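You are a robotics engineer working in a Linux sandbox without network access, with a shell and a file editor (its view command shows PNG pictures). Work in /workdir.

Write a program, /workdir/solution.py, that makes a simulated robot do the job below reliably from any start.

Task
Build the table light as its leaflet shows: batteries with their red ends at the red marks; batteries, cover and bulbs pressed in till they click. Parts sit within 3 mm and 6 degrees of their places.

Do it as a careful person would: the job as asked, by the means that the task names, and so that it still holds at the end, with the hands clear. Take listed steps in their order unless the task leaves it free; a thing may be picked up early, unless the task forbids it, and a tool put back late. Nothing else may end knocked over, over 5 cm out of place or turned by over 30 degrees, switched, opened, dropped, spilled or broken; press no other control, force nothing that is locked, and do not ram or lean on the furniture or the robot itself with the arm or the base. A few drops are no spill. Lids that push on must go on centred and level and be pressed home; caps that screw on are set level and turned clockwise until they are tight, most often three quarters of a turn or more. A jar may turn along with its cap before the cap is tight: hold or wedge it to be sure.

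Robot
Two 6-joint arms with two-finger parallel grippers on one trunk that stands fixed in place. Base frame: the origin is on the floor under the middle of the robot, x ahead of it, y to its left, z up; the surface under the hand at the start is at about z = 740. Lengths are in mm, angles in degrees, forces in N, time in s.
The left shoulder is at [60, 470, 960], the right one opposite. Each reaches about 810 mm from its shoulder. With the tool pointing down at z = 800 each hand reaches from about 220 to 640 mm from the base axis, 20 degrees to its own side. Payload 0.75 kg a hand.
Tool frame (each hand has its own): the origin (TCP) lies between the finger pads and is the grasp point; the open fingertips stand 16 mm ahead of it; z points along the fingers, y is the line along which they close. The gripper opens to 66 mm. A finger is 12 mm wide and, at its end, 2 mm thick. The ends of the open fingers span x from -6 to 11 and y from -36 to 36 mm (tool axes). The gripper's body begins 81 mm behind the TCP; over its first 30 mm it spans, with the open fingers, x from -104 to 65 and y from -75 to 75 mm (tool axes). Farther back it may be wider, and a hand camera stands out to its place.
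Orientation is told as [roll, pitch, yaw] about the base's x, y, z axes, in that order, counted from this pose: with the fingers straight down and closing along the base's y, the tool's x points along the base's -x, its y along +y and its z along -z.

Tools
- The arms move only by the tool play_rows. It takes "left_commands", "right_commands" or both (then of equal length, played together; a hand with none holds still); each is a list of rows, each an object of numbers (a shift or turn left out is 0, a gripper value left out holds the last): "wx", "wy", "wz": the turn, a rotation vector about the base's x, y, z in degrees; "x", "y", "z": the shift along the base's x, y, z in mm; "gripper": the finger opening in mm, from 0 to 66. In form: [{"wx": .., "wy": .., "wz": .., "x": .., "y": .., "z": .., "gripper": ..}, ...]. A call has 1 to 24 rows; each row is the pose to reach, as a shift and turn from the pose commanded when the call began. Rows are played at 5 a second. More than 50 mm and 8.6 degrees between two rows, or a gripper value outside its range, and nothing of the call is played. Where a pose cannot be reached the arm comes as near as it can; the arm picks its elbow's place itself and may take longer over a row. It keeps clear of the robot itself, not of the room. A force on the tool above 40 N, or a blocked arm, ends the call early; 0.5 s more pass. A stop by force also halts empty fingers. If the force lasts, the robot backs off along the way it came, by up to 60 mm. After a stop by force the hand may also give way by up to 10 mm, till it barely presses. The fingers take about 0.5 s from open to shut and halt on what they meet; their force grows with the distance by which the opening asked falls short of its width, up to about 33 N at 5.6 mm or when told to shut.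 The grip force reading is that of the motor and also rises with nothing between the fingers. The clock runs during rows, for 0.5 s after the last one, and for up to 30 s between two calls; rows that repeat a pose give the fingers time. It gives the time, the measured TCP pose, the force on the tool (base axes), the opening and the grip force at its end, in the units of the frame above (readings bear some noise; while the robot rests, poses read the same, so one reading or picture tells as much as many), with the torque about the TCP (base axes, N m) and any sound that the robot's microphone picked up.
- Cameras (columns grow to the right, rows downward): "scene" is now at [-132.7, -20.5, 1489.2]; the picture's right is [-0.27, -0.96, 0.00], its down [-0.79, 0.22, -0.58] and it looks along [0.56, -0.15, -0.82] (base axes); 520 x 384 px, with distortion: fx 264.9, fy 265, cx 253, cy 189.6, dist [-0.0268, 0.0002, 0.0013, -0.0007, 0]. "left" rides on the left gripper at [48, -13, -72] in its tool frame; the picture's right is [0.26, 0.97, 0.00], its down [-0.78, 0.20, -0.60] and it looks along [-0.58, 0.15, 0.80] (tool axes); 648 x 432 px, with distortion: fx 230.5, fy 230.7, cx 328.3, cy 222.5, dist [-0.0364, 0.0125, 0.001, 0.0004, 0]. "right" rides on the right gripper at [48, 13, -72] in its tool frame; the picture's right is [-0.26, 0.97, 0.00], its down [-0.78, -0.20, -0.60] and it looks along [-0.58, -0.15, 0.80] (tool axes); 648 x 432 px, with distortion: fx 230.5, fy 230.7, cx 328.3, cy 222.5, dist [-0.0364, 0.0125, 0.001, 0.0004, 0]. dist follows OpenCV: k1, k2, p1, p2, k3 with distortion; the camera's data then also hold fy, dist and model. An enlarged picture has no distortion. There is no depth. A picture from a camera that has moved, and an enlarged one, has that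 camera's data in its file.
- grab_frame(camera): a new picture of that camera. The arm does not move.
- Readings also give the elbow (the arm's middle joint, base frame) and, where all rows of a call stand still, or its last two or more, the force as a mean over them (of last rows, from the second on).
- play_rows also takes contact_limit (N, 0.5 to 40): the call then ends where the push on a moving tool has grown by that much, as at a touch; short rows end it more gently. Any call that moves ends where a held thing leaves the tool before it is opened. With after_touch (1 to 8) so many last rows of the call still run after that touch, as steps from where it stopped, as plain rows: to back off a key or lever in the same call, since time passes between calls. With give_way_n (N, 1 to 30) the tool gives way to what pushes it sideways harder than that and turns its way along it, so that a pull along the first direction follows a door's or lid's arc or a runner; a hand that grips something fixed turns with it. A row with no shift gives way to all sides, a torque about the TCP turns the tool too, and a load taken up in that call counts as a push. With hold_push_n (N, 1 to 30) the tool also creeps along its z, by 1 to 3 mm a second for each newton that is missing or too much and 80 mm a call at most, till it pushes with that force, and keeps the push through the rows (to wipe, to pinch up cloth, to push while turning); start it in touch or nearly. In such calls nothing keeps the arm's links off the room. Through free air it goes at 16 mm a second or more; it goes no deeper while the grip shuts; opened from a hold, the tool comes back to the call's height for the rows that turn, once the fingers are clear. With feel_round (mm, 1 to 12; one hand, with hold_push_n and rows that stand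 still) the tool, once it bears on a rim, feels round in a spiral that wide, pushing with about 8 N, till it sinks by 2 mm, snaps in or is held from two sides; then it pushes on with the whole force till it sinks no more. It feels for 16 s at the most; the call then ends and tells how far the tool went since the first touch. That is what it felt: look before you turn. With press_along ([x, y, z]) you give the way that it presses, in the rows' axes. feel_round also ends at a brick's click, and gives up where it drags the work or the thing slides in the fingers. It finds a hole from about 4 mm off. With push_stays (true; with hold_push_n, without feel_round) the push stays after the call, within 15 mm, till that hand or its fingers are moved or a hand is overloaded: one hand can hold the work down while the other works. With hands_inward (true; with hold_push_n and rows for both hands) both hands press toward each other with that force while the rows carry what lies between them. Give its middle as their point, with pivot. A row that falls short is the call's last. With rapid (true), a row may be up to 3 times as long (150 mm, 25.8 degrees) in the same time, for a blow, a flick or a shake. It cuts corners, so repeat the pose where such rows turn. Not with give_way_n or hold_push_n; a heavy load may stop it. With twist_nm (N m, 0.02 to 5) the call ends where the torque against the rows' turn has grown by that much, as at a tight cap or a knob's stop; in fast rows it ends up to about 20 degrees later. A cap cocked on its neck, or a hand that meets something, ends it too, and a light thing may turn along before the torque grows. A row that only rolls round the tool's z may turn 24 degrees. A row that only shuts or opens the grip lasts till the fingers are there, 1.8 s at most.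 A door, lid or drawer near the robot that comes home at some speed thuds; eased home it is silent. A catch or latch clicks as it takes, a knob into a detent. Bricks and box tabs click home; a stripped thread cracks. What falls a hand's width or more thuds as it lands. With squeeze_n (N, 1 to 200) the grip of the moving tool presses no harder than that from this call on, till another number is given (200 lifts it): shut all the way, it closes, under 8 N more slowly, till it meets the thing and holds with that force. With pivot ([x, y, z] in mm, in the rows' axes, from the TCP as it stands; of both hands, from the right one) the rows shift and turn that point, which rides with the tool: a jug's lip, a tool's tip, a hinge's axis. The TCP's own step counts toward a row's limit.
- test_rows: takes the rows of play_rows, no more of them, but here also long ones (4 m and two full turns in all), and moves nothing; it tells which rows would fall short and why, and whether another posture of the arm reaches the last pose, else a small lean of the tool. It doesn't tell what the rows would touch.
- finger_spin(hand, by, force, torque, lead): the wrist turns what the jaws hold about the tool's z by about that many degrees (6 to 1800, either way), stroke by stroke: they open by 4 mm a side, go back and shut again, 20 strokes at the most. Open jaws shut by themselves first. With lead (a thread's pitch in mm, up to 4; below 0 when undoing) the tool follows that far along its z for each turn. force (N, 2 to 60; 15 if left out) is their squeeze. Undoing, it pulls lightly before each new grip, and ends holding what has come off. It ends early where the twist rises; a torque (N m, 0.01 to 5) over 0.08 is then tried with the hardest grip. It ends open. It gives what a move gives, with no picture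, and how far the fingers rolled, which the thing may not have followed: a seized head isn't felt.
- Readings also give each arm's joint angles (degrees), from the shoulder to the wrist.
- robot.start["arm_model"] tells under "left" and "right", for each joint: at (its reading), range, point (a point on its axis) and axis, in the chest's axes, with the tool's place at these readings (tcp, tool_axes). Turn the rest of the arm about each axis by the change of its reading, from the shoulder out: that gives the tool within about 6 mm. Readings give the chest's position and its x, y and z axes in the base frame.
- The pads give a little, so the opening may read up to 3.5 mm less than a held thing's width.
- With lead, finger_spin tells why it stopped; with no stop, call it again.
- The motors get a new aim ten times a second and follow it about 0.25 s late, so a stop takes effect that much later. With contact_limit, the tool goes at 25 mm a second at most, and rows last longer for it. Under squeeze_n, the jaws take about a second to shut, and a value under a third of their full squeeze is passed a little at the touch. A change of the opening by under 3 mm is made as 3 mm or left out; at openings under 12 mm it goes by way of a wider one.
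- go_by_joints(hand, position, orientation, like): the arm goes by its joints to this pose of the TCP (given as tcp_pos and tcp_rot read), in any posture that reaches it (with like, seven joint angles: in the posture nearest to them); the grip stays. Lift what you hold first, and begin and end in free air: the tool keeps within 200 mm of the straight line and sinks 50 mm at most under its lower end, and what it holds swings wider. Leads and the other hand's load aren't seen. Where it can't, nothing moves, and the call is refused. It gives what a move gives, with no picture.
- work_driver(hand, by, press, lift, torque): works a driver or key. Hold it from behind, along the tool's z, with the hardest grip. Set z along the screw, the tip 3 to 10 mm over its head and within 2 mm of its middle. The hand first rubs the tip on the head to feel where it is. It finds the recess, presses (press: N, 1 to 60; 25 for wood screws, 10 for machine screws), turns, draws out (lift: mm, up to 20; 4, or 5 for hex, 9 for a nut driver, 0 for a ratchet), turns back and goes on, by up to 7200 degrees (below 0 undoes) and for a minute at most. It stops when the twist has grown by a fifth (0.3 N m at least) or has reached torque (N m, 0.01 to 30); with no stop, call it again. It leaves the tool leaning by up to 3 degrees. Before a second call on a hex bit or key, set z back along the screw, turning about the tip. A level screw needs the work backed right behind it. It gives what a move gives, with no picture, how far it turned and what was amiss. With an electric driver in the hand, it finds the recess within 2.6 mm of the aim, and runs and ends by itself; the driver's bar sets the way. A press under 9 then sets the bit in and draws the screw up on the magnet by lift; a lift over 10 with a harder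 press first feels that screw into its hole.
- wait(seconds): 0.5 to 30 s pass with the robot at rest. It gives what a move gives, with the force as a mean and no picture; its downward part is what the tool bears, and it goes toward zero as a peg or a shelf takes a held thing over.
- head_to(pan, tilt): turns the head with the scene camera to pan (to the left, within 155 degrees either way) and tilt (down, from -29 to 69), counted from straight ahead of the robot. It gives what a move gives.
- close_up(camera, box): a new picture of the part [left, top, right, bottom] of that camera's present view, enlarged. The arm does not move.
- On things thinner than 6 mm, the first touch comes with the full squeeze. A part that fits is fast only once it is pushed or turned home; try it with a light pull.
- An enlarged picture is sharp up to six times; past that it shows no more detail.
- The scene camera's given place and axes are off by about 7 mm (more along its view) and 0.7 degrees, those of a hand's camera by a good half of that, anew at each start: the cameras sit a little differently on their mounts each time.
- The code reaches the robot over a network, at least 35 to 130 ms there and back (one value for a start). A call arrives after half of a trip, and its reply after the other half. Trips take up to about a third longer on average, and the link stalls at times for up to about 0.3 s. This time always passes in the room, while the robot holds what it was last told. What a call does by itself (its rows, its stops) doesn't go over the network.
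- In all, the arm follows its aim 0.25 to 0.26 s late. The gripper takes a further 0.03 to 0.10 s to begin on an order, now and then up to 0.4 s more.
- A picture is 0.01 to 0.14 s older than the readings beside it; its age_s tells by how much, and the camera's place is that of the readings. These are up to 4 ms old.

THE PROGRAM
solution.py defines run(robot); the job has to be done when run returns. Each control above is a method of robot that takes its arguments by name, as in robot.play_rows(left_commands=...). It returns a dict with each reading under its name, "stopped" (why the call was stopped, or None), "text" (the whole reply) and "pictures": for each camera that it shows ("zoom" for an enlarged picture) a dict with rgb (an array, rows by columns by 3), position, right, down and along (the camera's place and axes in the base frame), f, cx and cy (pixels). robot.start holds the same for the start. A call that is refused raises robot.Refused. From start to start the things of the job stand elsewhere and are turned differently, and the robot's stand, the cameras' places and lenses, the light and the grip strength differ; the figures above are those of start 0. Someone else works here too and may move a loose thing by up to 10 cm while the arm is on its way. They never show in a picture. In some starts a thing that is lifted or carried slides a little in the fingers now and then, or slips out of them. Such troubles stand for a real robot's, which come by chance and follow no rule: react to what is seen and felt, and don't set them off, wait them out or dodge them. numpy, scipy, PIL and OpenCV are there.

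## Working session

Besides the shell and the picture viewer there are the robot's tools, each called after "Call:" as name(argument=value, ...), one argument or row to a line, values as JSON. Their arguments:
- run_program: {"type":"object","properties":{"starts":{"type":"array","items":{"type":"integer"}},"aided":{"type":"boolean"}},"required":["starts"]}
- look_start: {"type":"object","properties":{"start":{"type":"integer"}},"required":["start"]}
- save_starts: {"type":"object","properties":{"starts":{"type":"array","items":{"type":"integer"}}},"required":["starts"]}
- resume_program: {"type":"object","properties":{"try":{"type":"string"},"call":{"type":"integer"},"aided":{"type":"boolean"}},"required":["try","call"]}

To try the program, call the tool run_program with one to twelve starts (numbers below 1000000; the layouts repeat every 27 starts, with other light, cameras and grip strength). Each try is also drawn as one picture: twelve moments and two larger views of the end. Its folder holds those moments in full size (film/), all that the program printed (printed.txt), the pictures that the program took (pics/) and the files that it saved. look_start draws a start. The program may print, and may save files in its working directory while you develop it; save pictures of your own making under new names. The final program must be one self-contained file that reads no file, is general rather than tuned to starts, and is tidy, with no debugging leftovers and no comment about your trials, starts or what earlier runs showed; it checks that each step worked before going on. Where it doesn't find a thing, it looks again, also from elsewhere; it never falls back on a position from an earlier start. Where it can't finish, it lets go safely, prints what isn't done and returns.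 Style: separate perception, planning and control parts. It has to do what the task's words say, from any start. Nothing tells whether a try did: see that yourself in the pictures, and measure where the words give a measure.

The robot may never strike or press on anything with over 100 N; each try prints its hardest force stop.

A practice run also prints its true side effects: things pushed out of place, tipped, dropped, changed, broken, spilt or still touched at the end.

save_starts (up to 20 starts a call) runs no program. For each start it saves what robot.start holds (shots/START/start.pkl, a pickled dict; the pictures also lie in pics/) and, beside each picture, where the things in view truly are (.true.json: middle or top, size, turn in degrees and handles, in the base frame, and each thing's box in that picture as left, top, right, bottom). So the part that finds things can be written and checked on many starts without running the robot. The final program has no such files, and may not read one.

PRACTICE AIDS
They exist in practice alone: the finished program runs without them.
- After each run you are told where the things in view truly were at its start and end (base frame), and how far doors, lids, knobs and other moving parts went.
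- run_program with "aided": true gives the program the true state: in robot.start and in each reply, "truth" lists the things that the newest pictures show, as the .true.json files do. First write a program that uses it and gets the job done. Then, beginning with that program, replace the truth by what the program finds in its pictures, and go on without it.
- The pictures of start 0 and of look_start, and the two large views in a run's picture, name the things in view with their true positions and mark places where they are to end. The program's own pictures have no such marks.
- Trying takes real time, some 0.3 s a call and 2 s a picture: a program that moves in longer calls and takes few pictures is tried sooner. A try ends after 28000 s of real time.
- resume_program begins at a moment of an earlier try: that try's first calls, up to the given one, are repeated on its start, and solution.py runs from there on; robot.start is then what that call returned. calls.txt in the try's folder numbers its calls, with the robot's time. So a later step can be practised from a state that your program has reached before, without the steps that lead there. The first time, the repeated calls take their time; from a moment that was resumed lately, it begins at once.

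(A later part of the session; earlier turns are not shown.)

```bash
cd /workdir; cat src/a_geom.py src/b_shapes.py src/c_things.py src/d_arm.py
```

```text
import numpy as np
import cv2
from scipy.linalg import block_diag
from scipy.optimize import linear_sum_assignment
from scipy.spatial import ConvexHull, cKDTree
from scipy.spatial.transform import Rotation

UP = np.array([0.0, 0.0, 1.0])


def unit(v):
    v = np.asarray(v, float)
    return v / np.maximum(np.linalg.norm(v, axis=-1, keepdims=True), 1e-12)


def rot(vec):
    """Rotation matrix of a rotation vector in degrees."""
    return cv2.Rodrigues(np.radians(np.asarray(vec, float)))[0]


def rotvec(R):
    return np.degrees(Rotation.from_matrix(R).as_rotvec())


def pose(R=np.eye(3), p=(0, 0, 0)):
    R, p = np.asarray(R, float), np.asarray(p, float)
    T = np.zeros(np.broadcast_shapes(R.shape[:-2], p.shape[:-1]) + (4, 4))
    T[..., :3, :3], T[..., :3, 3], T[..., 3, 3] = R, p, 1
    return T


def inv(T):
    back = np.swapaxes(T[..., :3, :3], -1, -2)
    return pose(back, -(back @ T[..., :3, 3:])[..., 0])


def apply(T, points):
    """Points (n x 3, or one) moved by a pose, or by each of many poses."""
    points = np.asarray(points, float)
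    shift = T[..., :3, 3] if points.ndim == 1 else T[..., None, :3, 3]
    return points @ np.swapaxes(T[..., :3, :3], -1, -2) + shift


def shifted(T, by):
    return pose(T[..., :3, :3], T[..., :3, 3] + by)


def twist_pose(twist, centre):
    """The rigid motion that shifts by twist[:3] (mm) and turns by twist[3:] (deg) about centre."""
    R = rot(twist[3:])
    return pose(R, centre + twist[:3] - R @ centre)


def twist_between(A, B, centre=None):
    """The twist about centre (else A's origin) that takes pose A to pose B."""
    centre = A[:3, 3] if centre is None else centre
    motion = B @ inv(A)
    return np.r_[apply(motion, centre) - centre, rotvec(motion[:3, :3])]


def angle_between(a, b):
    return np.degrees(np.arccos(np.clip((unit(a) * unit(b)).sum(axis=-1), -1, 1)))


def turn_between(a, b):
    """The least turn, as a rotation vector, that takes direction a to direction b."""
    return unit(np.cross(a, b) + (1e-9, 2e-9, 0)) * angle_between(a, b)


# ======================================================================================
# Shapes: what the things look like (edges to match) and what room they take (solids)
# ======================================================================================

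# How the log colour changes on stepping over an edge into a thing. ANY has no set way.
ANY = (0.0, 0.0, 0.0)
DARK = (-0.33, -0.33, -0.33)
BRASS = (0.7, 0.7, -1.4)
TINT = {"red": (1.0, -0.8, -0.2), "yellow": (0.5, 0.5, -1.0), "green": (-1.0, 1.0, 0.0),
        "purple": (0.1, -1.0, 0.9), "blue": (-0.8, 0.0, 0.8)}
NO_EDGES = np.zeros((0, 12))


class Solid:
    """A convex body: its corners and the planes (n . x + d <= 0) that bound it."""

    def __init__(self, corners):
        hull = ConvexHull(corners)
        self.corners = np.asarray(corners, float)[hull.vertices]
        self.planes = np.unique(hull.equations.round(5), axis=0)

    @classmethod
    def box(cls, xs, ys, zs):
        return cls([(x, y, z) for x in xs for y in ys for z in zs])

    @classmethod
    def turned(cls, profile):
        turn = np.linspace(0, 2 * np.pi, 16, endpoint=False)
        return cls([(r * np.cos(a), r * np.sin(a), z) for z, r in profile for a in turn])

    def skin(self, step):
        """Points on the body's surface, about step apart, among them its corners."""
        rows = [self.corners]
        for a, b, c in self.corners[ConvexHull(self.corners).simplices]:
            n = int(max(np.linalg.norm(b - a), np.linalg.norm(c - a), np.linalg.norm(c - b)) / step * 2) + 1
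            i, j = np.triu_indices(n + 1)
            rows.append(a + (b - a) * i[:, None] / n + (c - a) * (1 - j[:, None] / n))
        points = np.vstack(rows)
        sides = (np.abs(points @ self.planes[:, :3].T + self.planes[:, 3]) < 0.01).sum(axis=1)
        points = points[np.argsort(-sides, kind="stable")]
        tree, free, kept = cKDTree(points), np.ones(len(points), bool), []
        for i in range(len(points)):
            if free[i] or i < len(self.corners):
                kept.append(i)
                free[tree.query_ball_point(points[i], 0.8 * step)] = False
        return points[kept]

    def met_at(self, points, eye, swell):
        """At what share of the way from the eye to each point the body, swollen by so many mm,
        is met; 1 if it is not."""
        start = eye @ self.planes[:, :3].T + self.planes[:, 3] - swell
        rate = (points - eye) @ self.planes[:, :3].T
        cross = -start / np.where(np.abs(rate) < 1e-9, 1e-9, rate)
        enter = np.maximum(np.where(rate <= -1e-9, cross, 0.0).max(axis=1), 0.0)
        leave = np.minimum(np.where(rate > -1e-9, cross, 1.0).min(axis=1), 1.0)
        return np.where(enter < leave, enter, 1.0)

    def hides(self, points, eye, swell):
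        return self.met_at(points, eye, swell) < 1


def outside_by(excess):
    """The signed distance to a body, from how far points exceed its bounds along each axis."""
    return np.linalg.norm(np.maximum(excess, 0), axis=-1) + np.minimum(excess.max(axis=-1), 0)


def line_edges(a, b, outward, tint, step):
    """Edge samples as rows: point, tangent, outward direction, tint."""
    a, b = np.array(a, float), np.array(b, float)
    n = max(2, int(np.linalg.norm(b - a) / step))
    share = (np.arange(n)[:, None] + 0.5) / n
    return np.c_[a + share * (b - a), np.tile(np.r_[unit(b - a), outward, tint], (n, 1))]


def circle_edges(centre, radius, tint, n):
    turn = (np.arange(n) + 0.5) * 2 * np.pi / n
    out = np.c_[np.cos(turn), np.sin(turn), np.zeros(n)]
    return np.c_[np.array(centre) + radius * out, np.cross(UP, out), out, np.tile(tint, (n, 1))]


def outline_edges(xs, ys, z, tint, step):
    (x0, x1), (y0, y1) = xs, ys
    sides = [((x0, y0), (x1, y0), (0, -1)), ((x0, y1), (x1, y1), (0, 1)),
             ((x0, y0), (x0, y1), (-1, 0)), ((x1, y0), (x1, y1), (1, 0))]
    return np.vstack([line_edges((*a, z), (*b, z), (*o, 0), tint, step) for a, b, o in sides])


def box_silhouette(bounds, eye, tint, step, foot=True):
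    """The edges of a box that part a face turned to the eye from one turned away."""
    rows = [NO_EDGES]
    for i, j, k in ((0, 1, 2), (0, 2, 1), (1, 2, 0)):
        for si, sj in ((0, 0), (0, 1), (1, 0), (1, 1)):
            seen_i = (eye[i] - bounds[i][si]) * (2 * si - 1) > 0
            seen_j = (eye[j] - bounds[j][sj]) * (2 * sj - 1) > 0
            if seen_i != seen_j and (foot or (j, sj) != (2, 0)):
                a, b, out = np.zeros((3, 3))
                a[i], a[j], a[k] = bounds[i][si], bounds[j][sj], bounds[k][0]
                b[i], b[j], b[k] = a[i], a[j], bounds[k][1]
                out[i], out[j] = 2 * si - 1, 2 * sj - 1
                rows.append(line_edges(a, b, out, tint, step))
    return np.vstack(rows)


def own_edges(rows, eye, solids, tints):
    """Drops the samples that a thing hides itself, and those with their own tint behind them."""
    for solid in solids:
        rows = rows[~solid.hides(rows[:, :3], eye, -0.15)]
    for solid, tint in zip(solids, tints):
        if any(tint):
            beyond = rows[:, :3] + 0.4 * rows[:, 6:9]
            behind = solid.hides(beyond + 60 * unit(beyond - eye), eye, 0.0)
            rows = rows[~(behind & np.all(rows[:, 9:] == tint, axis=1))]
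    return rows


class Blocks:
    """A thing of boxes with marks on them. A box is (xs, ys, zs, tint, step, foot);
    a plain one is (xs, ys, zs) and only takes room."""

    def __init__(self, boxes, marks=(), plain=()):
        self.boxes = boxes
        self.marks = np.vstack([NO_EDGES, *marks])
        self.bounds = np.array([box[:3] for box in (*boxes, *plain)], float)
        self.solids = [Solid.box(*bounds) for bounds in self.bounds]

    def distance(self, points):
        return np.min([outside_by(np.maximum(bounds[:, 0] - points, points - bounds[:, 1]))
                       for bounds in self.bounds], axis=0)

    def edges(self, eye):
        rows = np.vstack([NO_EDGES] + [box_silhouette(box[:3], eye, *box[3:]) for box in self.boxes])
        return np.vstack([own_edges(rows, eye, self.solids, [box[3] for box in self.boxes]),
                          own_edges(self.marks, eye, self.solids, [])])


class Turned:
    """A thing that is round about its z: pieces (profile of (z, radius), tint), and rings
    (z, radius, tint, way) where the colour changes; way points from the tint to the rest,
    as (radial, axial)."""

    def __init__(self, pieces, rings=(), step=1.5):
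        self.pieces, self.rings, self.step = pieces, rings, step
        self.solids = [Solid.turned(profile) for profile, _ in pieces]
        self.tints = [tint for _, tint in pieces]
        self.length = max(z for profile, _ in pieces for z, _ in profile)
        self.radius = max(r for profile, _ in pieces for _, r in profile)

    def distance(self, points):
        r, z = np.hypot(points[:, 0], points[:, 1]), points[:, 2]
        return np.min([outside_by(np.c_[r - max(radius for _, radius in profile),
                                        np.maximum(profile[0][0] - z, z - profile[-1][0])])
                       for profile, _ in self.pieces], axis=0)

    def edges(self, eye):
        off, rows = max(np.hypot(eye[0], eye[1]), 1e-6), []
        for profile, tint in self.pieces:
            outline = [(profile[0][0], 0.0), *profile, (profile[-1][0], 0.0)]
            normals = [unit([z1 - z0, r0 - r1]) for (z0, r0), (z1, r1) in zip(outline, outline[1:])]
            for i, (z, r) in enumerate(profile):
                ring = self._ring(z, r, tint, unit(normals[i] + normals[i + 1]))
                ahead = off * ring[:, 0] / r - r
                seen = [n[0] * ahead + n[1] * (eye[2] - z) > 0 for n in normals[i:i + 2]]
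                rows.append(ring[seen[0] != seen[1]])
            for (z0, r0), (z1, r1), n in zip(profile, profile[1:], normals[1:]):
                cos = (r0 - n[1] / n[0] * (eye[2] - z0)) / off
                if abs(cos) < 0.97 and z1 - z0 > 1.6:
                    for sin in np.array([-1, 1]) * np.sqrt(1 - cos * cos):
                        rows.append(line_edges((r0 * cos, r0 * sin, z0), (r1 * cos, r1 * sin, z1),
                                               (cos * n[0], sin * n[0], n[1]), tint, self.step))
        turned_eye = np.array([off, 0.0, eye[2]])
        marks = np.vstack([NO_EDGES] + [self._ring(*ring) for ring in self.rings])
        rows = np.vstack([own_edges(np.vstack(rows), turned_eye, self.solids, self.tints),
                          own_edges(marks, turned_eye, self.solids, [])])
        spin = np.array([[eye[0], eye[1], 0], [-eye[1], eye[0], 0], [0, 0, off]]) / off
        rows[:, :9] = (rows[:, :9].reshape(-1, 3) @ spin).reshape(-1, 9)
        return rows

    def _ring(self, z, r, tint, way):
        rows = circle_edges((0, 0, z), r, tint, max(8, int(2 * np.pi * r / self.step)))
        rows[:, 6:9] = way[0] * rows[:, 6:9] + way[1] * UP
        return rows


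CAUTION = {"stem": (2.0, 1.5), "leaflet": (3.0, 2.0), "mat": (-1.5, 0.3), "tray": (-1.0, 0.4), "base": (0.0, 0.3)}


class Thing:
    """A shape at a pose T. Berth is the room that has to stay round it; care, how much it
    matters to leave more."""

    def __init__(self, name, shape, T, berth=None, care=None):
        self.name, self.shape, self.T = name, shape, T
        usual = CAUTION.get(name, (0.6, 0.5))
        self.berth, self.care = (usual[0] if berth is None else berth), (usual[1] if care is None else care)
        corners = np.vstack([solid.corners for solid in shape.solids])
        self.middle = (corners.min(axis=0) + corners.max(axis=0)) / 2
        self.reach = np.linalg.norm(corners - self.middle, axis=1).max()
        self.corners, self.credit = corners, 1.0

    @property
    def centre(self):
        return apply(self.T, self.middle)

    def distance(self, points):
        return self.shape.distance(apply(inv(self.T), points))


# ======================================================================================
# The kit, as measured on the things themselves (mm, each in its own frame)
# ======================================================================================

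TABLE_Z = 740.0
MAT_TOP = 8.0
MAT_TINT = (-0.9, -0.1, 1.0)
WOOD_TINT = (0.9, 0.1, -1.0)

BOARD_TOP = 30.0
HOLES = [np.array([50.0 * i, 28.0, BOARD_TOP]) for i in range(-2, 3)]
HOLDER_Y = -27.0
BAYS = [np.array([x, HOLDER_Y, 39.4]) for x in (-28.45, 28.45)]
BATTERY_WITH_NUB = 50.2
RED_MARKS = [np.array([x, HOLDER_Y, 42.0]) for x in (-1.5, 55.4)]
PEG = 18.0
PIN = 8.0
KIT_STEMS = (60.0, 60.0, 80.0, 80.0, 100.0)
DISH_BELOW_TOP = 15.0
RACK_HOLES = [np.array([x, y, 27.0]) for x, y in
              ((-115, -72), (-115, 0), (-115, 72), (-50, -36), (-50, 36))]
SMALL_RACK_HOLES = [np.array([30.0, 44.0 * i, 17.0]) for i in range(-2, 3)]


def base_shape(covered):
    boxes = [((-125, 125), (-55, 55), (0, BOARD_TOP), ANY, 6, False)]
    marks = [circle_edges(hole, 9.2, BRASS, 24) for hole in HOLES]
    marks += [circle_edges(hole - 0.1 * UP, 6.3, DARK, 24) for hole in HOLES]
    if covered:
        bounds = COVER.bounds[0] + [[0], [HOLDER_Y], [BOARD_TOP]]
        return Blocks(boxes + [(*bounds, DARK, 2.5, True)], marks)
    across = (HOLDER_Y - 10.65, HOLDER_Y + 10.65)
    cheeks = [(xs, across, (32.4, 38.9)) for xs in ((-56, -41.8), (-15.3, 15.3), (41.8, 56))]
    walls = [(xs, across, (32.4, 41.5)) for xs in ((-56.85, -53.9), (-3, 3), (53.9, 56.85))]
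    boxes += [((-60, 60), (HOLDER_Y - 11, HOLDER_Y + 11), (BOARD_TOP, 32.4), DARK, 2.5, True)]
    boxes += [(*bounds, DARK, 2.5, False) for bounds in cheeks + walls]
    marks += [outline_edges((x - 1.5, x + 1.5), (y - 7.1, y + 7.1), z, TINT["red"], 2)
              for x, y, z in RED_MARKS]
    return Blocks(boxes, marks)


def tray_shape():
    """The mat that carries the two racks and the battery cradles."""
    boxes = [((-170, 170), (-125, 125), (0, MAT_TOP), MAT_TINT, 8, False),
             ((-140, -25), (-105, 105), (MAT_TOP, 27), WOOD_TINT, 6, True),
             ((15, 45), (-105, 105), (MAT_TOP, 17), WOOD_TINT, 6, True)]
    marks = [circle_edges(hole, 6.6, DARK, 16) for hole in RACK_HOLES]
    marks += [circle_edges(hole, 3.6, DARK, 14) for hole in SMALL_RACK_HOLES]
    cradles = [((88, 112), (y - 2.5, y + 2.5), (MAT_TOP, 19)) for y in (-66, -34, 34, 66)]
    return Blocks(boxes, marks, cradles)


def stem_shape(length):
    top = length
    return Turned([([(0, 4.3), (1.8, 5.8), (PEG, 5.8)], BRASS),
                   ([(PEG, 7.4), (top - 18, 7.4)], BRASS),
                   ([(top - 18, 19.5), (top - 15, 19.5)], ANY),
                   ([(top - 15, 15.4), (top - 10.8, 15.4), (top - 7.9, 12.95)], DARK),
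                   ([(top - 7.9, 7.0), (top, 7.0)], DARK)],
                  [(top - 0.1, 3.7, DARK, (1, 0))], step=1.8)


def shade_shape(colour):
    return Turned([([(0, 18.75), (40, 18.75)], TINT[colour])], [(39.9, 15.9, DARK, (1, 0))], step=2.2)


COVER = Blocks([((-63.5, 63.5), (-14.5, 14.5), (0, 21.2), DARK, 2.0, True)])
BASE = base_shape(covered=False)
COVERED_BASE = base_shape(covered=True)
TRAY = tray_shape()
MAT = Blocks([((-170, 170), (-125, 125), (0, MAT_TOP), MAT_TINT, 8, False)])
LEAFLET = Blocks([((0, 3), (-210, 210), (0, 297), MAT_TINT, 10, True)])
LEAFLET_LEAN = pose(rot((0, 30, 0)))
STEMS = {length: stem_shape(length) for length in sorted(set(KIT_STEMS))}
SHADES = {colour: shade_shape(colour) for colour in TINT}
BULB = Turned([([(0, 1.8), (1.4, 3.0), (PIN, 3.0)], ANY),
               ([(PIN, 6.2), (17, 6.2)], DARK),
               ([(17, 5.7), (21, 7.2), (27, 7.4), (33, 5.4), (37.5, 2.6), (38.8, 0.8)], ANY)],
              step=1.0)
BATTERY = Turned([([(0, 7.0), (35.55, 7.0)], TINT["blue"]), ([(35.55, 7.0), (48.75, 7.0)], TINT["red"])],
                 [(35.55, 7.0, (0.8, 0.0, -0.8), (0, -1))], step=1.2)


# ======================================================================================
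# The arms and grippers: geometry (six joint angles q, in degrees)
# ======================================================================================

SIDE = {"left": -1.0, "right": 1.0}
SHOULDER = {hand: np.array([60.0, -470.0 * side, 960.0]) for hand, side in SIDE.items()}
UPPER_ARM = np.array([59.55, 0.0, 300.0])
FOREARM = 300.0
WRIST_TO_TCP = 199.7
TOOL_DOWN = np.diag([-1.0, 1.0, -1.0])
FINGERTIP = 16.0
FULL_OPENING = 66.0

# The wrist is kept bent one way, so that no path crosses its singularity.
JOINT_LOW = np.array([-120.0, -95.0, 22.0, -168.0, 14.0, -168.0])
JOINT_HIGH = np.array([120.0, 70.5, 165.0, 168.0, 120.0, 168.0])
PARKED = np.array([-50.0, -25.0, 110.0, 0.0, 95.0, 0.0])
READY = np.array([20.0, -15.0, 88.0, 0.0, 95.0, 0.0])


def about(axis, angles):
    """Rotation matrices about x, y or z (0, 1, 2) for an array of angles."""
    angles = np.radians(np.asarray(angles, float))
    i, j = (axis + 1) % 3, (axis + 2) % 3
    R = np.zeros(angles.shape + (3, 3))
    R[..., axis, axis] = 1
    R[..., i, i] = R[..., j, j] = np.cos(angles)
    R[..., j, i] = np.sin(angles)
    R[..., i, j] = -R[..., j, i]
    return R


def links(hand, q):
    """The elbow, the wrist, the six joint axes and the tool's pose."""
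    side, q = SIDE[hand], np.moveaxis(np.asarray(q, float), -1, 0)
    waist = about(2, side * q[0])
    elbow = SHOULDER[hand] + waist @ about(1, q[1]) @ UPPER_ARM
    forearm = waist @ about(1, q[1] + q[2]) @ about(2, side * q[3])
    wrist = elbow + FOREARM * forearm[..., 2]
    tool = forearm @ about(1, q[4]) @ about(2, side * q[5])
    axes = [side * waist[..., 2], waist[..., 1], waist[..., 1],
            side * forearm[..., 2], forearm[..., 1], side * tool[..., 2]]
    return elbow, wrist, axes, pose(tool, wrist + WRIST_TO_TCP * tool[..., 2])


def forward(hand, q):
    return links(hand, q)[3]


def jacobian(hand, q, point):
    """The twist (mm, degrees) of a point that rides on the tool, for a degree of each joint."""
    elbow, wrist, axes, _ = links(hand, q)
    pivots = np.array([SHOULDER[hand], SHOULDER[hand], elbow, wrist, wrist, wrist])
    return np.c_[np.radians(np.cross(axes, point - pivots)), axes].T


def inverse(hand, T):
    """The joint angles for tool poses; a pose beyond reach gives a straight elbow."""
    side, R = SIDE[hand], T[..., :3, :3]
    x, y, z = np.moveaxis(T[..., :3, 3] - WRIST_TO_TCP * R[..., 2] - SHOULDER[hand], -1, 0)
    upper, crank = np.linalg.norm(UPPER_ARM), np.arctan2(UPPER_ARM[0], UPPER_ARM[2])
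    span = np.sqrt(x * x + y * y + z * z)
    bend = np.arccos(np.clip((span ** 2 - upper ** 2 - FOREARM ** 2) / (2 * upper * FOREARM), -1, 1))
    lift = np.arctan2(FOREARM * np.sin(bend), upper + FOREARM * np.cos(bend))
    waist, shoulder, elbow = np.degrees(
        [np.arctan2(y, x), np.arctan2(np.hypot(x, y), z) - lift - crank, bend + crank])
    M = np.swapaxes(about(2, waist) @ about(1, shoulder + elbow), -1, -2) @ R
    roll, pitch, spin = np.degrees([np.arctan2(M[..., 1, 2], M[..., 0, 2]),
                                    np.arccos(np.clip(M[..., 2, 2], -1, 1)),
                                    np.arctan2(M[..., 2, 1], -M[..., 2, 0])])
    return np.stack([side * waist, shoulder, elbow, side * roll, pitch, side * spin], axis=-1)


def joint_room(q):
    """How many degrees the posture is from its nearest limit; below 0 it cannot be taken."""
    return np.minimum(q - JOINT_LOW, JOINT_HIGH - q).min(axis=-1)


def sharpened(hand, q, T):
    """The joint angles near q that give the tool pose T, which is read more finely than they."""
    near = forward(hand, q)
    J = jacobian(hand, q, near[:3, 3])
    return q + np.linalg.solve(J.T @ J + 0.3 * np.eye(6), J.T @ twist_between(near, T))


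def read_posture(reply, hand):
    R = Rotation.from_euler("xyz", reply[hand + "_tcp_rot"], degrees=True).as_matrix() @ TOOL_DOWN
    q = np.delete(np.array(reply[hand + "_joint angles"], float), 2)
    return sharpened(hand, q, pose(R, reply[hand + "_tcp_pos"]))


# A finger's cross sections: z, half its width about PAD_X, and its inner and outer face beyond
# the opening.
PAD_X = 3.5
FINGER = [(16, 5.0, 0.0, 2.3), (4, 9.2, 0.0, 7.6), (-30, 21.5, 3.7, 23.5), (-48, 28.5, 5.2, 28.5),
          (-71, 20.5, 7.0, 28.5)]
HAND_BOXES = [((-25, 18), (-76, 76), (-98, -71)), ((-44, 26), (-22, 22), (-215, -97)),
              ((-120, -42), (-24, 24), (-142, -96)), ((15, 64), (-36, 36), (-100, -68))]


def finger_solid(sections, swell=0.0):
    """The finger on the +y side of a shut gripper, between some of its cross sections."""
    return Solid([(PAD_X + x * (half + swell), y, z + swell) for z, half, inner, outer in sections
                  for x in (-1, 1) for y in (inner - swell, outer + swell)])


FINGER_SKIN = np.vstack([finger_solid(FINGER[:2]).skin(3.5), finger_solid(FINGER[1:]).skin(10)])
HAND_CORNERS = np.vstack([Solid.box(*box).corners for box in HAND_BOXES])
HAND_SKIN = np.vstack([Solid.box(*box).skin(16) for box in HAND_BOXES])


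def jaws_shape():
    """The outline of the open fingers' ends, as the hand's camera sees it."""
    outer = [(14.6, 15.15, -14), (10.47, 6.8, 6), (8.41, 2.56, 16)]
    inner = [(8.41, 0, 16), (-1.31, 0, 16), (-4.89, 0.98, 6), (-11.97, 2.94, -14)]
    marks = []
    for side in (-1, 1):
        for line, outward in ((outer, (1, side, 0.3)), (inner, (-0.5, -side, 0.5))):
            line = (np.array(line) + [0, FULL_OPENING / 2, 0]) * [1, side, 1]
            marks += [line_edges(a, b, unit(outward), DARK, 0.8) for a, b in zip(line, line[1:])]
    return Blocks([], marks, [((3, 4), (0, 1), (8, 9))])


JAWS = jaws_shape()


def gripper_skin(opening):
    """Points all over a gripper, in its tool frame, at one opening or at each of many."""
    finger = FINGER_SKIN + np.multiply.outer(opening, [[0, 0.5, 0]])
    hand = np.broadcast_to(HAND_SKIN, np.shape(opening) + HAND_SKIN.shape)
    return np.concatenate([finger, finger * [1, -1, 1], hand], axis=-2)


def finger_blinds(mount, opening):
    """The fingers, a little swollen, as bodies in the frame of the hand's camera."""
    finger = finger_solid(FINGER, swell=1.2).corners + [0, opening / 2, 0]
    return [Solid(apply(inv(mount), finger * [1, side, 1])) for side in (-1, 1)]
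```

```bash
cd /workdir; cat src/e_track.py src/f_calib.py src/g_eyes.py
```

```text
# ======================================================================================
# Perception, part 1: matching the edges of known shapes to pictures
# ======================================================================================

BLACK_LEVEL = 14.0


class View:
    """An undistorted picture, the pose T of its camera, and what is known to block its sight.
    Source tells which camera took it, how its arm stood, and where it was said to be."""

    def __init__(self, rgb, f, centre, T, blinds=(), source=None):
        self.rgb, self.f, self.centre, self.T = rgb, f, np.array(centre, float), T
        self.size = np.array(rgb.shape[1::-1])
        self.blinds, self.source = list(blinds), source
        self._blurred = {}

    def blurred(self, stride=1):
        if stride not in self._blurred:
            self._blurred[stride] = cv2.GaussianBlur(self.rgb.astype(np.float32), (0, 0), 0.7 * stride)
        return self._blurred[stride]

    @property
    def eye(self):
        return self.T[:3, 3]

    def project(self, points):
        local = (np.asarray(points, float) - self.eye) @ self.T[:3, :3]
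        return self.f * local[..., :2] / np.maximum(local[..., 2:], 1.0) + self.centre

    def depth(self, points):
        return (np.asarray(points, float) - self.eye) @ self.T[:3, 2]

    def scale(self, point):
        """Pixels to a mm at that point."""
        return self.f / np.maximum(self.depth(point), 15.0)

    def ray(self, pixels):
        xy = (np.asarray(pixels, float) - self.centre) / self.f
        return np.concatenate([xy, np.ones_like(xy[..., :1])], axis=-1) @ self.T[:3, :3].T

    def at_height(self, pixels, z):
        ray = self.ray(pixels)
        return self.eye + ray * (z - self.eye[2]) / np.minimum(ray[..., 2:], -1e-3)

    def shows(self, points, border=3):
        """Whether each point lies in the picture and behind none of the blinds."""
        points = np.atleast_2d(points)
        pixels = self.project(points)
        seen = np.all((pixels > border) & (pixels < self.size - 1 - border), axis=1)
        seen &= self.depth(points) > 15
        local = (points - self.eye) @ self.T[:3, :3]
        for solid in self.blinds:
            seen &= ~solid.hides(local, np.zeros(3), 0.0)
        return seen


def hidden(points, eye, things, swell=0.4):
    """Whether any of the things stands between each point and the eye."""
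    out = np.zeros(len(points), bool)
    if len(points):
        way = unit(points - eye)
        for thing in things:
            back = inv(thing.T)
            to_it = thing.centre - eye
            near = np.linalg.norm(np.cross(way, to_it), axis=1) < thing.reach + 1
            if near.any():
                local, local_eye = apply(back, points[near]), apply(back, eye)
                for solid in thing.shape.solids:
                    out[near] |= solid.hides(local, local_eye, swell)
    return out


def visible_edges(view, shape, T, others=()):
    """The edge samples of a shape at pose T that the view should show, in the base frame."""
    rows = shape.edges(apply(inv(T), view.eye))
    rows[:, :9] = (rows[:, :9].reshape(-1, 3) @ T[:3, :3].T).reshape(-1, 9)
    rows[:, :3] += T[:3, 3]
    rows = rows[view.shows(rows[:, :3])] if len(rows) else rows
    return rows[~hidden(rows[:, :3], view.eye, others, -0.2)]


def edge_pixels(view, rows):
    """Each sample's pixel, and its normal in the picture, pointing into the thing."""
    pixels = view.project(rows[:, :3])
    along = unit(view.project(rows[:, :3] + 0.1 * rows[:, 3:6]) - pixels)
    normal = np.c_[-along[:, 1], along[:, 0]]
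    out = view.project(rows[:, :3] + 0.1 * rows[:, 6:9]) - pixels
    return pixels, normal * np.where((normal * out).sum(axis=1, keepdims=True) > 0, -1, 1)


def edge_strength(change, tints):
    """How well changes of log colour (samples x places x 3) agree with the samples' tints."""
    grey = change.mean(axis=-1, keepdims=True)
    size = np.sqrt(0.5 * grey[..., 0] ** 2 + 2.0 * ((change - grey) ** 2).sum(axis=-1))
    signed = np.einsum("nkc,nc->nk", change, tints.astype(np.float32))
    return np.where(tints.any(axis=1)[:, None], signed, size)


def sample(image, pixels):
    pixels = pixels.astype(np.float32)
    return cv2.remap(image, pixels[..., 0], pixels[..., 1], cv2.INTER_LINEAR,
                     borderMode=cv2.BORDER_REPLICATE)


def find_edges(view, rows, span):
    """Seeks each sample's edge within span pixels along its normal.
    Gives the pixels, the normals, the offsets found and their weights (0 for none)."""
    stride = 1 if span <= 7 else 2 if span <= 16 else 4
    span /= stride
    pixels, normal = edge_pixels(view, rows)
    steps = np.arange(-int(span) - 3, int(span) + 4, dtype=np.float32)
    line = pixels[:, None] + stride * steps[None, :, None] * normal[:, None]
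    aside = 1.2 * stride * np.c_[-normal[:, 1], normal[:, 0]][:, None]
    colour = sum(sample(view.blurred(stride), line + k * aside) for k in (-1, 0, 1)) / 3
    change = colour[:, 2:] - colour[:, :-2]
    level = cv2.blur(colour, (5, 1), borderType=cv2.BORDER_REPLICATE)[:, 1:-1] + BLACK_LEVEL
    strength = np.maximum(edge_strength(change / level, rows[:, 9:]), 0.0)
    here = strength[:, 2:-2]
    peak = (here >= strength[:, 1:-3]) & (here > strength[:, 3:-1]) & (here > 0.04)
    merit = peak * here / (here + 0.15)
    best = (merit * np.exp(-0.5 * (steps[3:-3] / (0.9 * span)) ** 2)).argmax(axis=1)
    each, around = np.arange(len(rows)), np.arange(-2, 3)
    near = change[each[:, None], best[:, None] + 2 + around]
    mass = np.maximum(np.einsum("nkc,nc->nk", near, near[:, 2]), 0.0) ** 3 + 1e-6
    offset = steps[3:-3][best] + mass @ around / mass.sum(axis=1)
    return pixels, normal, stride * offset, merit[each, best]


def edge_terms(view, rows, span, centre):
    """How each sample's offset depends on a twist about centre, the offsets, and their weights.
    The edges are sought within span mm, and offsets are told as shares of that."""
    span = max(2.0, span * view.scale(centre))
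    pixels, normal, offset, merit = find_edges(view, rows, span)
    slope = np.c_[normal, -((pixels - view.centre) * normal).sum(axis=1) / view.f]
    slope = slope @ view.T[:3, :3].T * view.scale(rows[:, :3])[:, None] / span
    return np.c_[slope, np.radians(np.cross(rows[:, :3] - centre, slope))], offset / span, merit


class Fit:
    """The outcome of an alignment: the pose T, the information on its twist about centre,
    and what share of how many edge samples were found where they belong."""

    def __init__(self, T, centre, info, share, count):
        self.T, self.centre, self.info, self.share, self.count = T, centre, info, share, count


def align(thing, views, others, doubt, reach, start=None):
    """Moves a thing's edges onto those in the views, from up to reach mm away.
    Doubt is the covariance of its twist about its centre; start is a better first guess."""
    centre, prior = thing.centre, np.linalg.inv(doubt)
    twist = np.zeros(6) if start is None else twist_between(thing.T, start, centre)
    finest = max(0.6, 2.0 / max(view.scale(centre) for view in views))
    rounds = 1 + int(np.ceil(np.log(max(reach / finest, 1.0)) / 0.5))
    info, share, count = np.zeros((6, 6)), 0.0, 0
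    for span in [*np.geomspace(max(reach, finest), finest, rounds), finest]:
        T = twist_pose(twist, centre) @ thing.T
        seen = [(view, visible_edges(view, thing.shape, T, others)) for view in views]
        terms = [edge_terms(view, rows, span, centre + twist[:3]) for view, rows in seen if len(rows)]
        if not terms:
            return Fit(thing.T, centre, np.zeros((6, 6)), 0.0, 0)
        J, offset, merit = (np.concatenate(part) for part in zip(*terms))
        step = np.zeros(6)
        for width in (1.0, 0.6, 0.4, 0.35):
            weight = 2.5 * merit / (1 + ((offset - J @ step) / width) ** 2) ** 2
            info = J.T @ (weight[:, None] * J)
            step = np.linalg.solve(info + prior, J.T @ (weight * offset) - prior @ twist)
        twist = np.r_[twist[:3] + step[:3], rotvec(rot(step[3:]) @ rot(twist[3:]))]
        count = len(offset)
        share = float(np.mean((merit > 0) & (np.abs(offset - J @ step) < 0.65)))
    return Fit(twist_pose(twist, centre) @ thing.T, centre + twist[:3], info, share, count)


def spread(*sizes):
    """The covariance that goes with these standard deviations."""
    return np.diag(np.array(sizes, float) ** 2)


def slide(view, rows, radius, blur, most=150):
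    """Tries the edge samples at all shifts within radius pixels, on the picture blurred by so
    many pixels. Gives the best score (about 0 to 1) and its shift."""
    if len(rows) < 12:
        return 0.0, np.zeros(2)
    rows = rows[::1 + len(rows) // most]
    pixels, normal = edge_pixels(view, rows)
    lo = np.clip(pixels.min(axis=0) - radius - 4 * blur, 0, view.size - 8).astype(int)
    hi = np.clip(pixels.max(axis=0) + radius + 4 * blur, lo + 8, view.size).astype(int)
    shrink = max(1, int(blur / 1.5))
    part = cv2.resize(view.blurred()[lo[1]:hi[1], lo[0]:hi[0]], None, fx=1 / shrink, fy=1 / shrink,
                      interpolation=cv2.INTER_AREA)
    part = cv2.GaussianBlur(np.log(part + BLACK_LEVEL), (0, 0), 0.85 * blur / shrink)
    k = int(np.ceil(radius / blur))
    shifts = np.mgrid[-k:k + 1, -k:k + 1].reshape(2, -1).T * blur
    shifts = shifts[np.linalg.norm(shifts, axis=1) <= radius + 0.5 * blur]
    places = (pixels[:, None] + shifts - lo + 0.5) / shrink - 0.5
    dx, dy = (sample(cv2.Sobel(part, cv2.CV_32F, *order, scale=0.375 * blur / shrink), places)
              for order in ((1, 0), (0, 1)))
    nx, ny = normal.astype(np.float32).T[:, :, None, None]
    across = edge_strength(dx * nx + dy * ny, rows[:, 9:])
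    along = np.abs(edge_strength(dy * nx - dx * ny, rows[:, 9:]))
    strength = np.maximum(across - along, 0.0)
    score = (strength / (strength + 0.12)).mean(axis=0)
    return float(score.max()), shifts[score.argmax()]


def slide_pose(view, thing, T, others, radius, blur):
    """The score and the pose of a thing that is slid across the line of sight by up to radius mm."""
    centre = apply(T, thing.middle)
    scale = view.scale(centre)
    rows = visible_edges(view, thing.shape, T, others)
    score, shift = slide(view, rows, radius * scale, max(1.0, blur * scale))
    swing = np.cross(unit(centre - view.eye), unit(view.ray(view.project(centre) + shift)))
    return score, twist_pose(np.r_[0, 0, 0, np.degrees(swing)], view.eye) @ T


def track(thing, views, others, doubt):
    """Finds a thing near where it is believed to be; the first view gives the rough place."""
    sight = unit(thing.centre - views[0].eye)
    across = np.eye(3) - np.outer(sight, sight)
    radius = 2.5 * np.sqrt(np.linalg.eigvalsh(across @ doubt[:3, :3] @ across)[-1])
    swing = np.radians(2 * np.sqrt(np.linalg.eigvalsh(doubt[3:, 3:])[-1])) * thing.reach
    blur = max(radius / 12, 0.8)
    start = slide_pose(views[0], thing, thing.T, others, radius, blur)[1] if radius > 3 else None
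    return align(thing, views, others, doubt, max(3.0, 2 * blur, min(swing / 2, 9.0)), start)


# ======================================================================================
# Perception, part 2: where the arms and cameras truly are
# ======================================================================================

CAMERA_NOISE = {"scene": spread(0.3, 0.3, 0.3, 0.02, 0.02, 0.02),
                "left": spread(0.7, 0.7, 0.7, 0.2, 0.2, 0.2),
                "right": spread(0.7, 0.7, 0.7, 0.2, 0.2, 0.2)}
SHAPE_NOISE = spread(0.2, 0.2, 0.3, 0.1, 0.1, 0.1)


def lever(frm, to):
    """Turns a twist about one point into the same twist about another."""
    M = np.eye(6)
    M[:3, 3:] = np.radians(np.cross(np.eye(3), to - frm)).T
    return M


def flat_pose(x, y, yaw, z=TABLE_Z):
    return pose(about(2, yaw), np.stack(np.broadcast_arrays(x, y, z), axis=-1))


def flat_place(T):
    return np.array([T[0, 3], T[1, 3], np.degrees(np.arctan2(T[1, 0], T[0, 0]))])


class Calibration:
    """Least squares over sightings of the big flat things. The unknowns are each arm's joint
    offsets and camera mount, the scene camera's pose, and x, y and yaw of each of those things."""

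    def __init__(self):
        self.slot, self.value, self.prior, self.sizes = {}, np.zeros(0), np.zeros(0), np.zeros(0)
        self.cov, self.sightings, self.mounts = np.zeros((0, 0)), [], {}
        for hand in SIDE:
            self._add(hand, np.zeros(12), [2.2] * 6 + [2.5, 2.5, 5.5] + [0.3] * 3)
        self._add("scene", np.zeros(6), [6, 6, 12, 0.7, 0.7, 0.7])

    def _add(self, name, value, sizes):
        self.slot[name] = slice(len(self.value), len(self.value) + len(value))
        self.value, self.prior = np.r_[self.value, value], np.r_[self.prior, value]
        self.sizes = np.r_[self.sizes, sizes]
        self.cov = block_diag(self.cov, spread(*sizes))

    def add_landmark(self, name, T):
        self._add(name, flat_place(T), [20, 20, 4])

    def landmark(self, name):
        return flat_pose(*self.value[self.slot[name]])

    def offsets(self, hand):
        return self.value[self.slot[hand]][:6]

    def mount_error(self, hand):
        error = self.value[self.slot[hand]][6:]
        return pose(rot(error[3:]), error[:3])

    def camera(self, source):
        """The true pose of the camera that took a picture."""
        name, q, said = source
        if name == "scene":
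            return twist_pose(self.value[self.slot[name]], said[:3, 3]) @ said
        return (forward(name, q + self.offsets(name)) @ inv(forward(name, q)) @ said
                @ self.mount_error(name))

    def _slope(self, source, centre, landmark=None):
        """How the unknowns move a thing as that camera would place it, less its own motion;
        and the covariance of what they leave unexplained."""
        name, q, _ = source
        T, J = self.camera(source), np.zeros((6, len(self.value)))
        from_eye = lever(T[:3, 3], centre)
        if name == "scene":
            J[:, self.slot[name]] = from_eye
        else:
            J[:, self.slot[name]] = np.c_[jacobian(name, q + self.offsets(name), centre),
                                          from_eye @ block_diag(T[:3, :3], T[:3, :3])]
        if landmark:
            J[:, self.slot[landmark]] = -lever(self.landmark(landmark)[:3, 3], centre)[:, [0, 1, 5]]
        return J, from_eye @ CAMERA_NOISE[name] @ from_eye.T + SHAPE_NOISE

    def doubt(self, source, centre, landmark=None):
        """The covariance of the twist by which a thing at centre may seem displaced."""
        J, noise = self._slope(source, centre, landmark)
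        return J @ self.cov @ J.T + noise

    def gain(self, source, centre, landmark):
        """How much a sighting of the landmark from there would tell."""
        J, noise = self._slope(source, centre, landmark)
        return np.linalg.slogdet(np.eye(6) + np.linalg.solve(2 * noise, J @ self.cov @ J.T))[1]

    def sight(self, view, landmark, fit):
        back = inv(view.T)
        self.sightings.append((view.source, landmark, back @ fit.T, apply(back, fit.centre), fit.info))

    def sight_fingers(self, hand, said_mount, fit):
        """Takes in where a hand's own fingers show, with its camera at said_mount."""
        seen = inv(said_mount) @ inv(fit.T) @ said_mount
        back = block_diag(said_mount[:3, :3], said_mount[:3, :3])
        J = lever(said_mount[:3, 3], fit.centre) @ back
        info = np.linalg.solve(np.eye(6) + fit.info @ SHAPE_NOISE, fit.info)
        self.mounts[hand] = (np.r_[seen[:3, 3], rotvec(seen[:3, :3])], J.T @ info @ J)

    def solve(self, rounds=4):
        for _ in range(rounds):
            info = np.diag(self.sizes ** -2.0)
            pull = info @ (self.prior - self.value)
            for hand, (error, weight) in self.mounts.items():
                own = slice(self.slot[hand].start + 6, self.slot[hand].stop)
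                info[own, own] += weight
                pull[own] += weight @ (error - self.value[own])
            for sighting in self.sightings:
                J, weight, miss = self._term(*sighting)
                info += J.T @ weight @ J
                pull -= J.T @ weight @ miss
            self.cov = np.linalg.inv(info)
            self.value = self.value + self.cov @ pull

    def _term(self, source, landmark, seen, centre, info):
        T = self.camera(source)
        centre = apply(T, centre)
        J, noise = self._slope(source, centre, landmark)
        miss = twist_between(self.landmark(landmark), T @ seen, centre)
        weight = np.linalg.solve(np.eye(6) + info @ noise, info)
        surprise = miss @ np.linalg.solve(np.eye(6) + weight @ J @ self.cov @ J.T, weight) @ miss
        return J, weight / (1 + surprise / 25), miss


# ======================================================================================
# Perception, part 3: taking pictures
# ======================================================================================

OVERVIEW_FOCAL = 1300.0
# The bench as rows of (x range, y range, height), for the scene camera to cover.
OVERVIEW_ROWS = [((170, 420), (-580, 540), 750), ((420, 760), (-640, 560), 750)]


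def said_pose(picture):
    U, _, V = np.linalg.svd(np.c_[picture["right"], picture["down"], picture["along"]])
    return pose(U @ V, picture["position"])


def pixel_of(lens, slopes):
    """Where rays (x/z, y/z) fall in a camera's plain picture."""
    k = np.r_[lens.get("dist", np.zeros(5))]
    r2 = (slopes ** 2).sum(axis=-1, keepdims=True)
    return lens["f"] * slopes * (1 + k[0] * r2 + k[1] * r2 ** 2) + (lens["cx"], lens["cy"])


def slopes_to(T, points):
    local = apply(inv(T), points)
    return local[..., :2] / np.maximum(local[..., 2:], 10.0)


class Eyes:
    """Turns the cameras' pictures into calibrated views."""

    def __init__(self, robot, calibration):
        self.robot, self.calibration = robot, calibration
        self.lens = robot.start["pictures"]

    def _close_up(self, camera, middle, width):
        """An enlargement of so many pixels' width round the middle."""
        size = np.array(self.lens[camera]["rgb"].shape[1::-1])
        box = np.round(size * np.clip(width / size[0], 1 / 6, 1.0)).astype(int)
        corner = np.clip(np.round(middle - box / 2), 0, size - box).astype(int)
        reply = self.robot.close_up(camera=camera, box=[*corner.tolist(), *(corner + box).tolist()])
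        return reply["pictures"]["zoom"]

    def _close_up_of(self, camera, T, points, least):
        lens = self.lens[camera]
        size = np.array(lens["rgb"].shape[1::-1])
        pixels = np.clip(pixel_of(lens, np.clip(slopes_to(T, points), -2, 2)), 0, size)
        lo, hi = pixels.min(axis=0), pixels.max(axis=0)
        return self._close_up(camera, (lo + hi) / 2, max(((hi - lo) / size).max(), least) * size[0])

    def _view(self, picture, name, q=None, blinds=()):
        source = (name, q, said_pose(picture))
        return View(picture["rgb"], picture["f"], (picture["cx"], picture["cy"]),
                    self.calibration.camera(source), blinds, source)

    def from_hand(self, arm, points, least=0.3):
        """A view from the hand that just holds the points, and at least that share of the field."""
        picture = self._close_up_of(arm.hand, arm.tool @ arm.mount, points, least)
        arm.q = sharpened(arm.hand, arm.q, said_pose(picture) @ inv(arm.said_mount))
        return self._view(picture, arm.hand, arm.q, finger_blinds(arm.mount, arm.width))

    def from_head(self, points):
        T = self.calibration.camera(("scene", None, said_pose(self.whole)))
        return self._view(self._close_up_of("scene", T, points, 0.0), "scene")

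    def aim_head(self, pan, tilt):
        self.robot.head_to(pan=pan, tilt=tilt)
        self.whole = self.robot.grab_frame(camera="scene")["pictures"]["scene"]

    def overview(self):
        """The whole bench, stitched from enlargements of the scene camera's picture."""
        width = self.whole["rgb"].shape[1] * self.whole["f"] / OVERVIEW_FOCAL
        tiles = []
        for xs, ys, z in OVERVIEW_ROWS:
            corners = [(x, y, z) for x in xs for y in ys]
            pixels = pixel_of(self.whole, slopes_to(said_pose(self.whole), corners))
            lo, hi = pixels.min(axis=0), pixels.max(axis=0)
            count = int(np.ceil((hi[0] - lo[0]) / (0.93 * width)))
            for u in np.linspace(lo[0] + width / 2, hi[0] - width / 2, count):
                tiles.append(self._close_up("scene", np.array([u, (lo[1] + hi[1]) / 2]), width))
        return self._view(stitch(tiles, self.whole), "scene")


def stitch(tiles, whole):
    """One picture from enlargements of the whole one, each brought to the whole one's colours."""
    spans = [(np.array([[0, 0], tile["rgb"].shape[1::-1]]) - (tile["cx"], tile["cy"])) / tile["f"]
             for tile in tiles]
    lo, hi = np.min(spans, axis=(0, 1)), np.max(spans, axis=(0, 1))
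    size, centre = tuple(((hi - lo) * OVERVIEW_FOCAL).astype(int).tolist()), -lo * OVERVIEW_FOCAL
    rgb = np.zeros((size[1], size[0], 3), np.uint8)
    for tile, span in zip(tiles, spans):
        (u0, v0), (u1, v1) = np.maximum(np.round(pixel_of(whole, span)), 0).astype(int)
        gain = whole["rgb"][v0:v1, u0:u1].mean(axis=(0, 1)) / tile["rgb"].mean(axis=(0, 1))
        k = OVERVIEW_FOCAL / tile["f"]
        M = np.c_[k * np.eye(2), centre - k * np.array([tile["cx"], tile["cy"]])]
        inside = cv2.warpAffine(np.full(tile["rgb"].shape[:2], 255, np.uint8), M, size) == 255
        rgb[inside] = cv2.warpAffine(np.clip(tile["rgb"] * gain, 0, 255), M, size)[inside]
    return dict(tiles[0], rgb=rgb, f=OVERVIEW_FOCAL, cx=centre[0], cy=centre[1])
```

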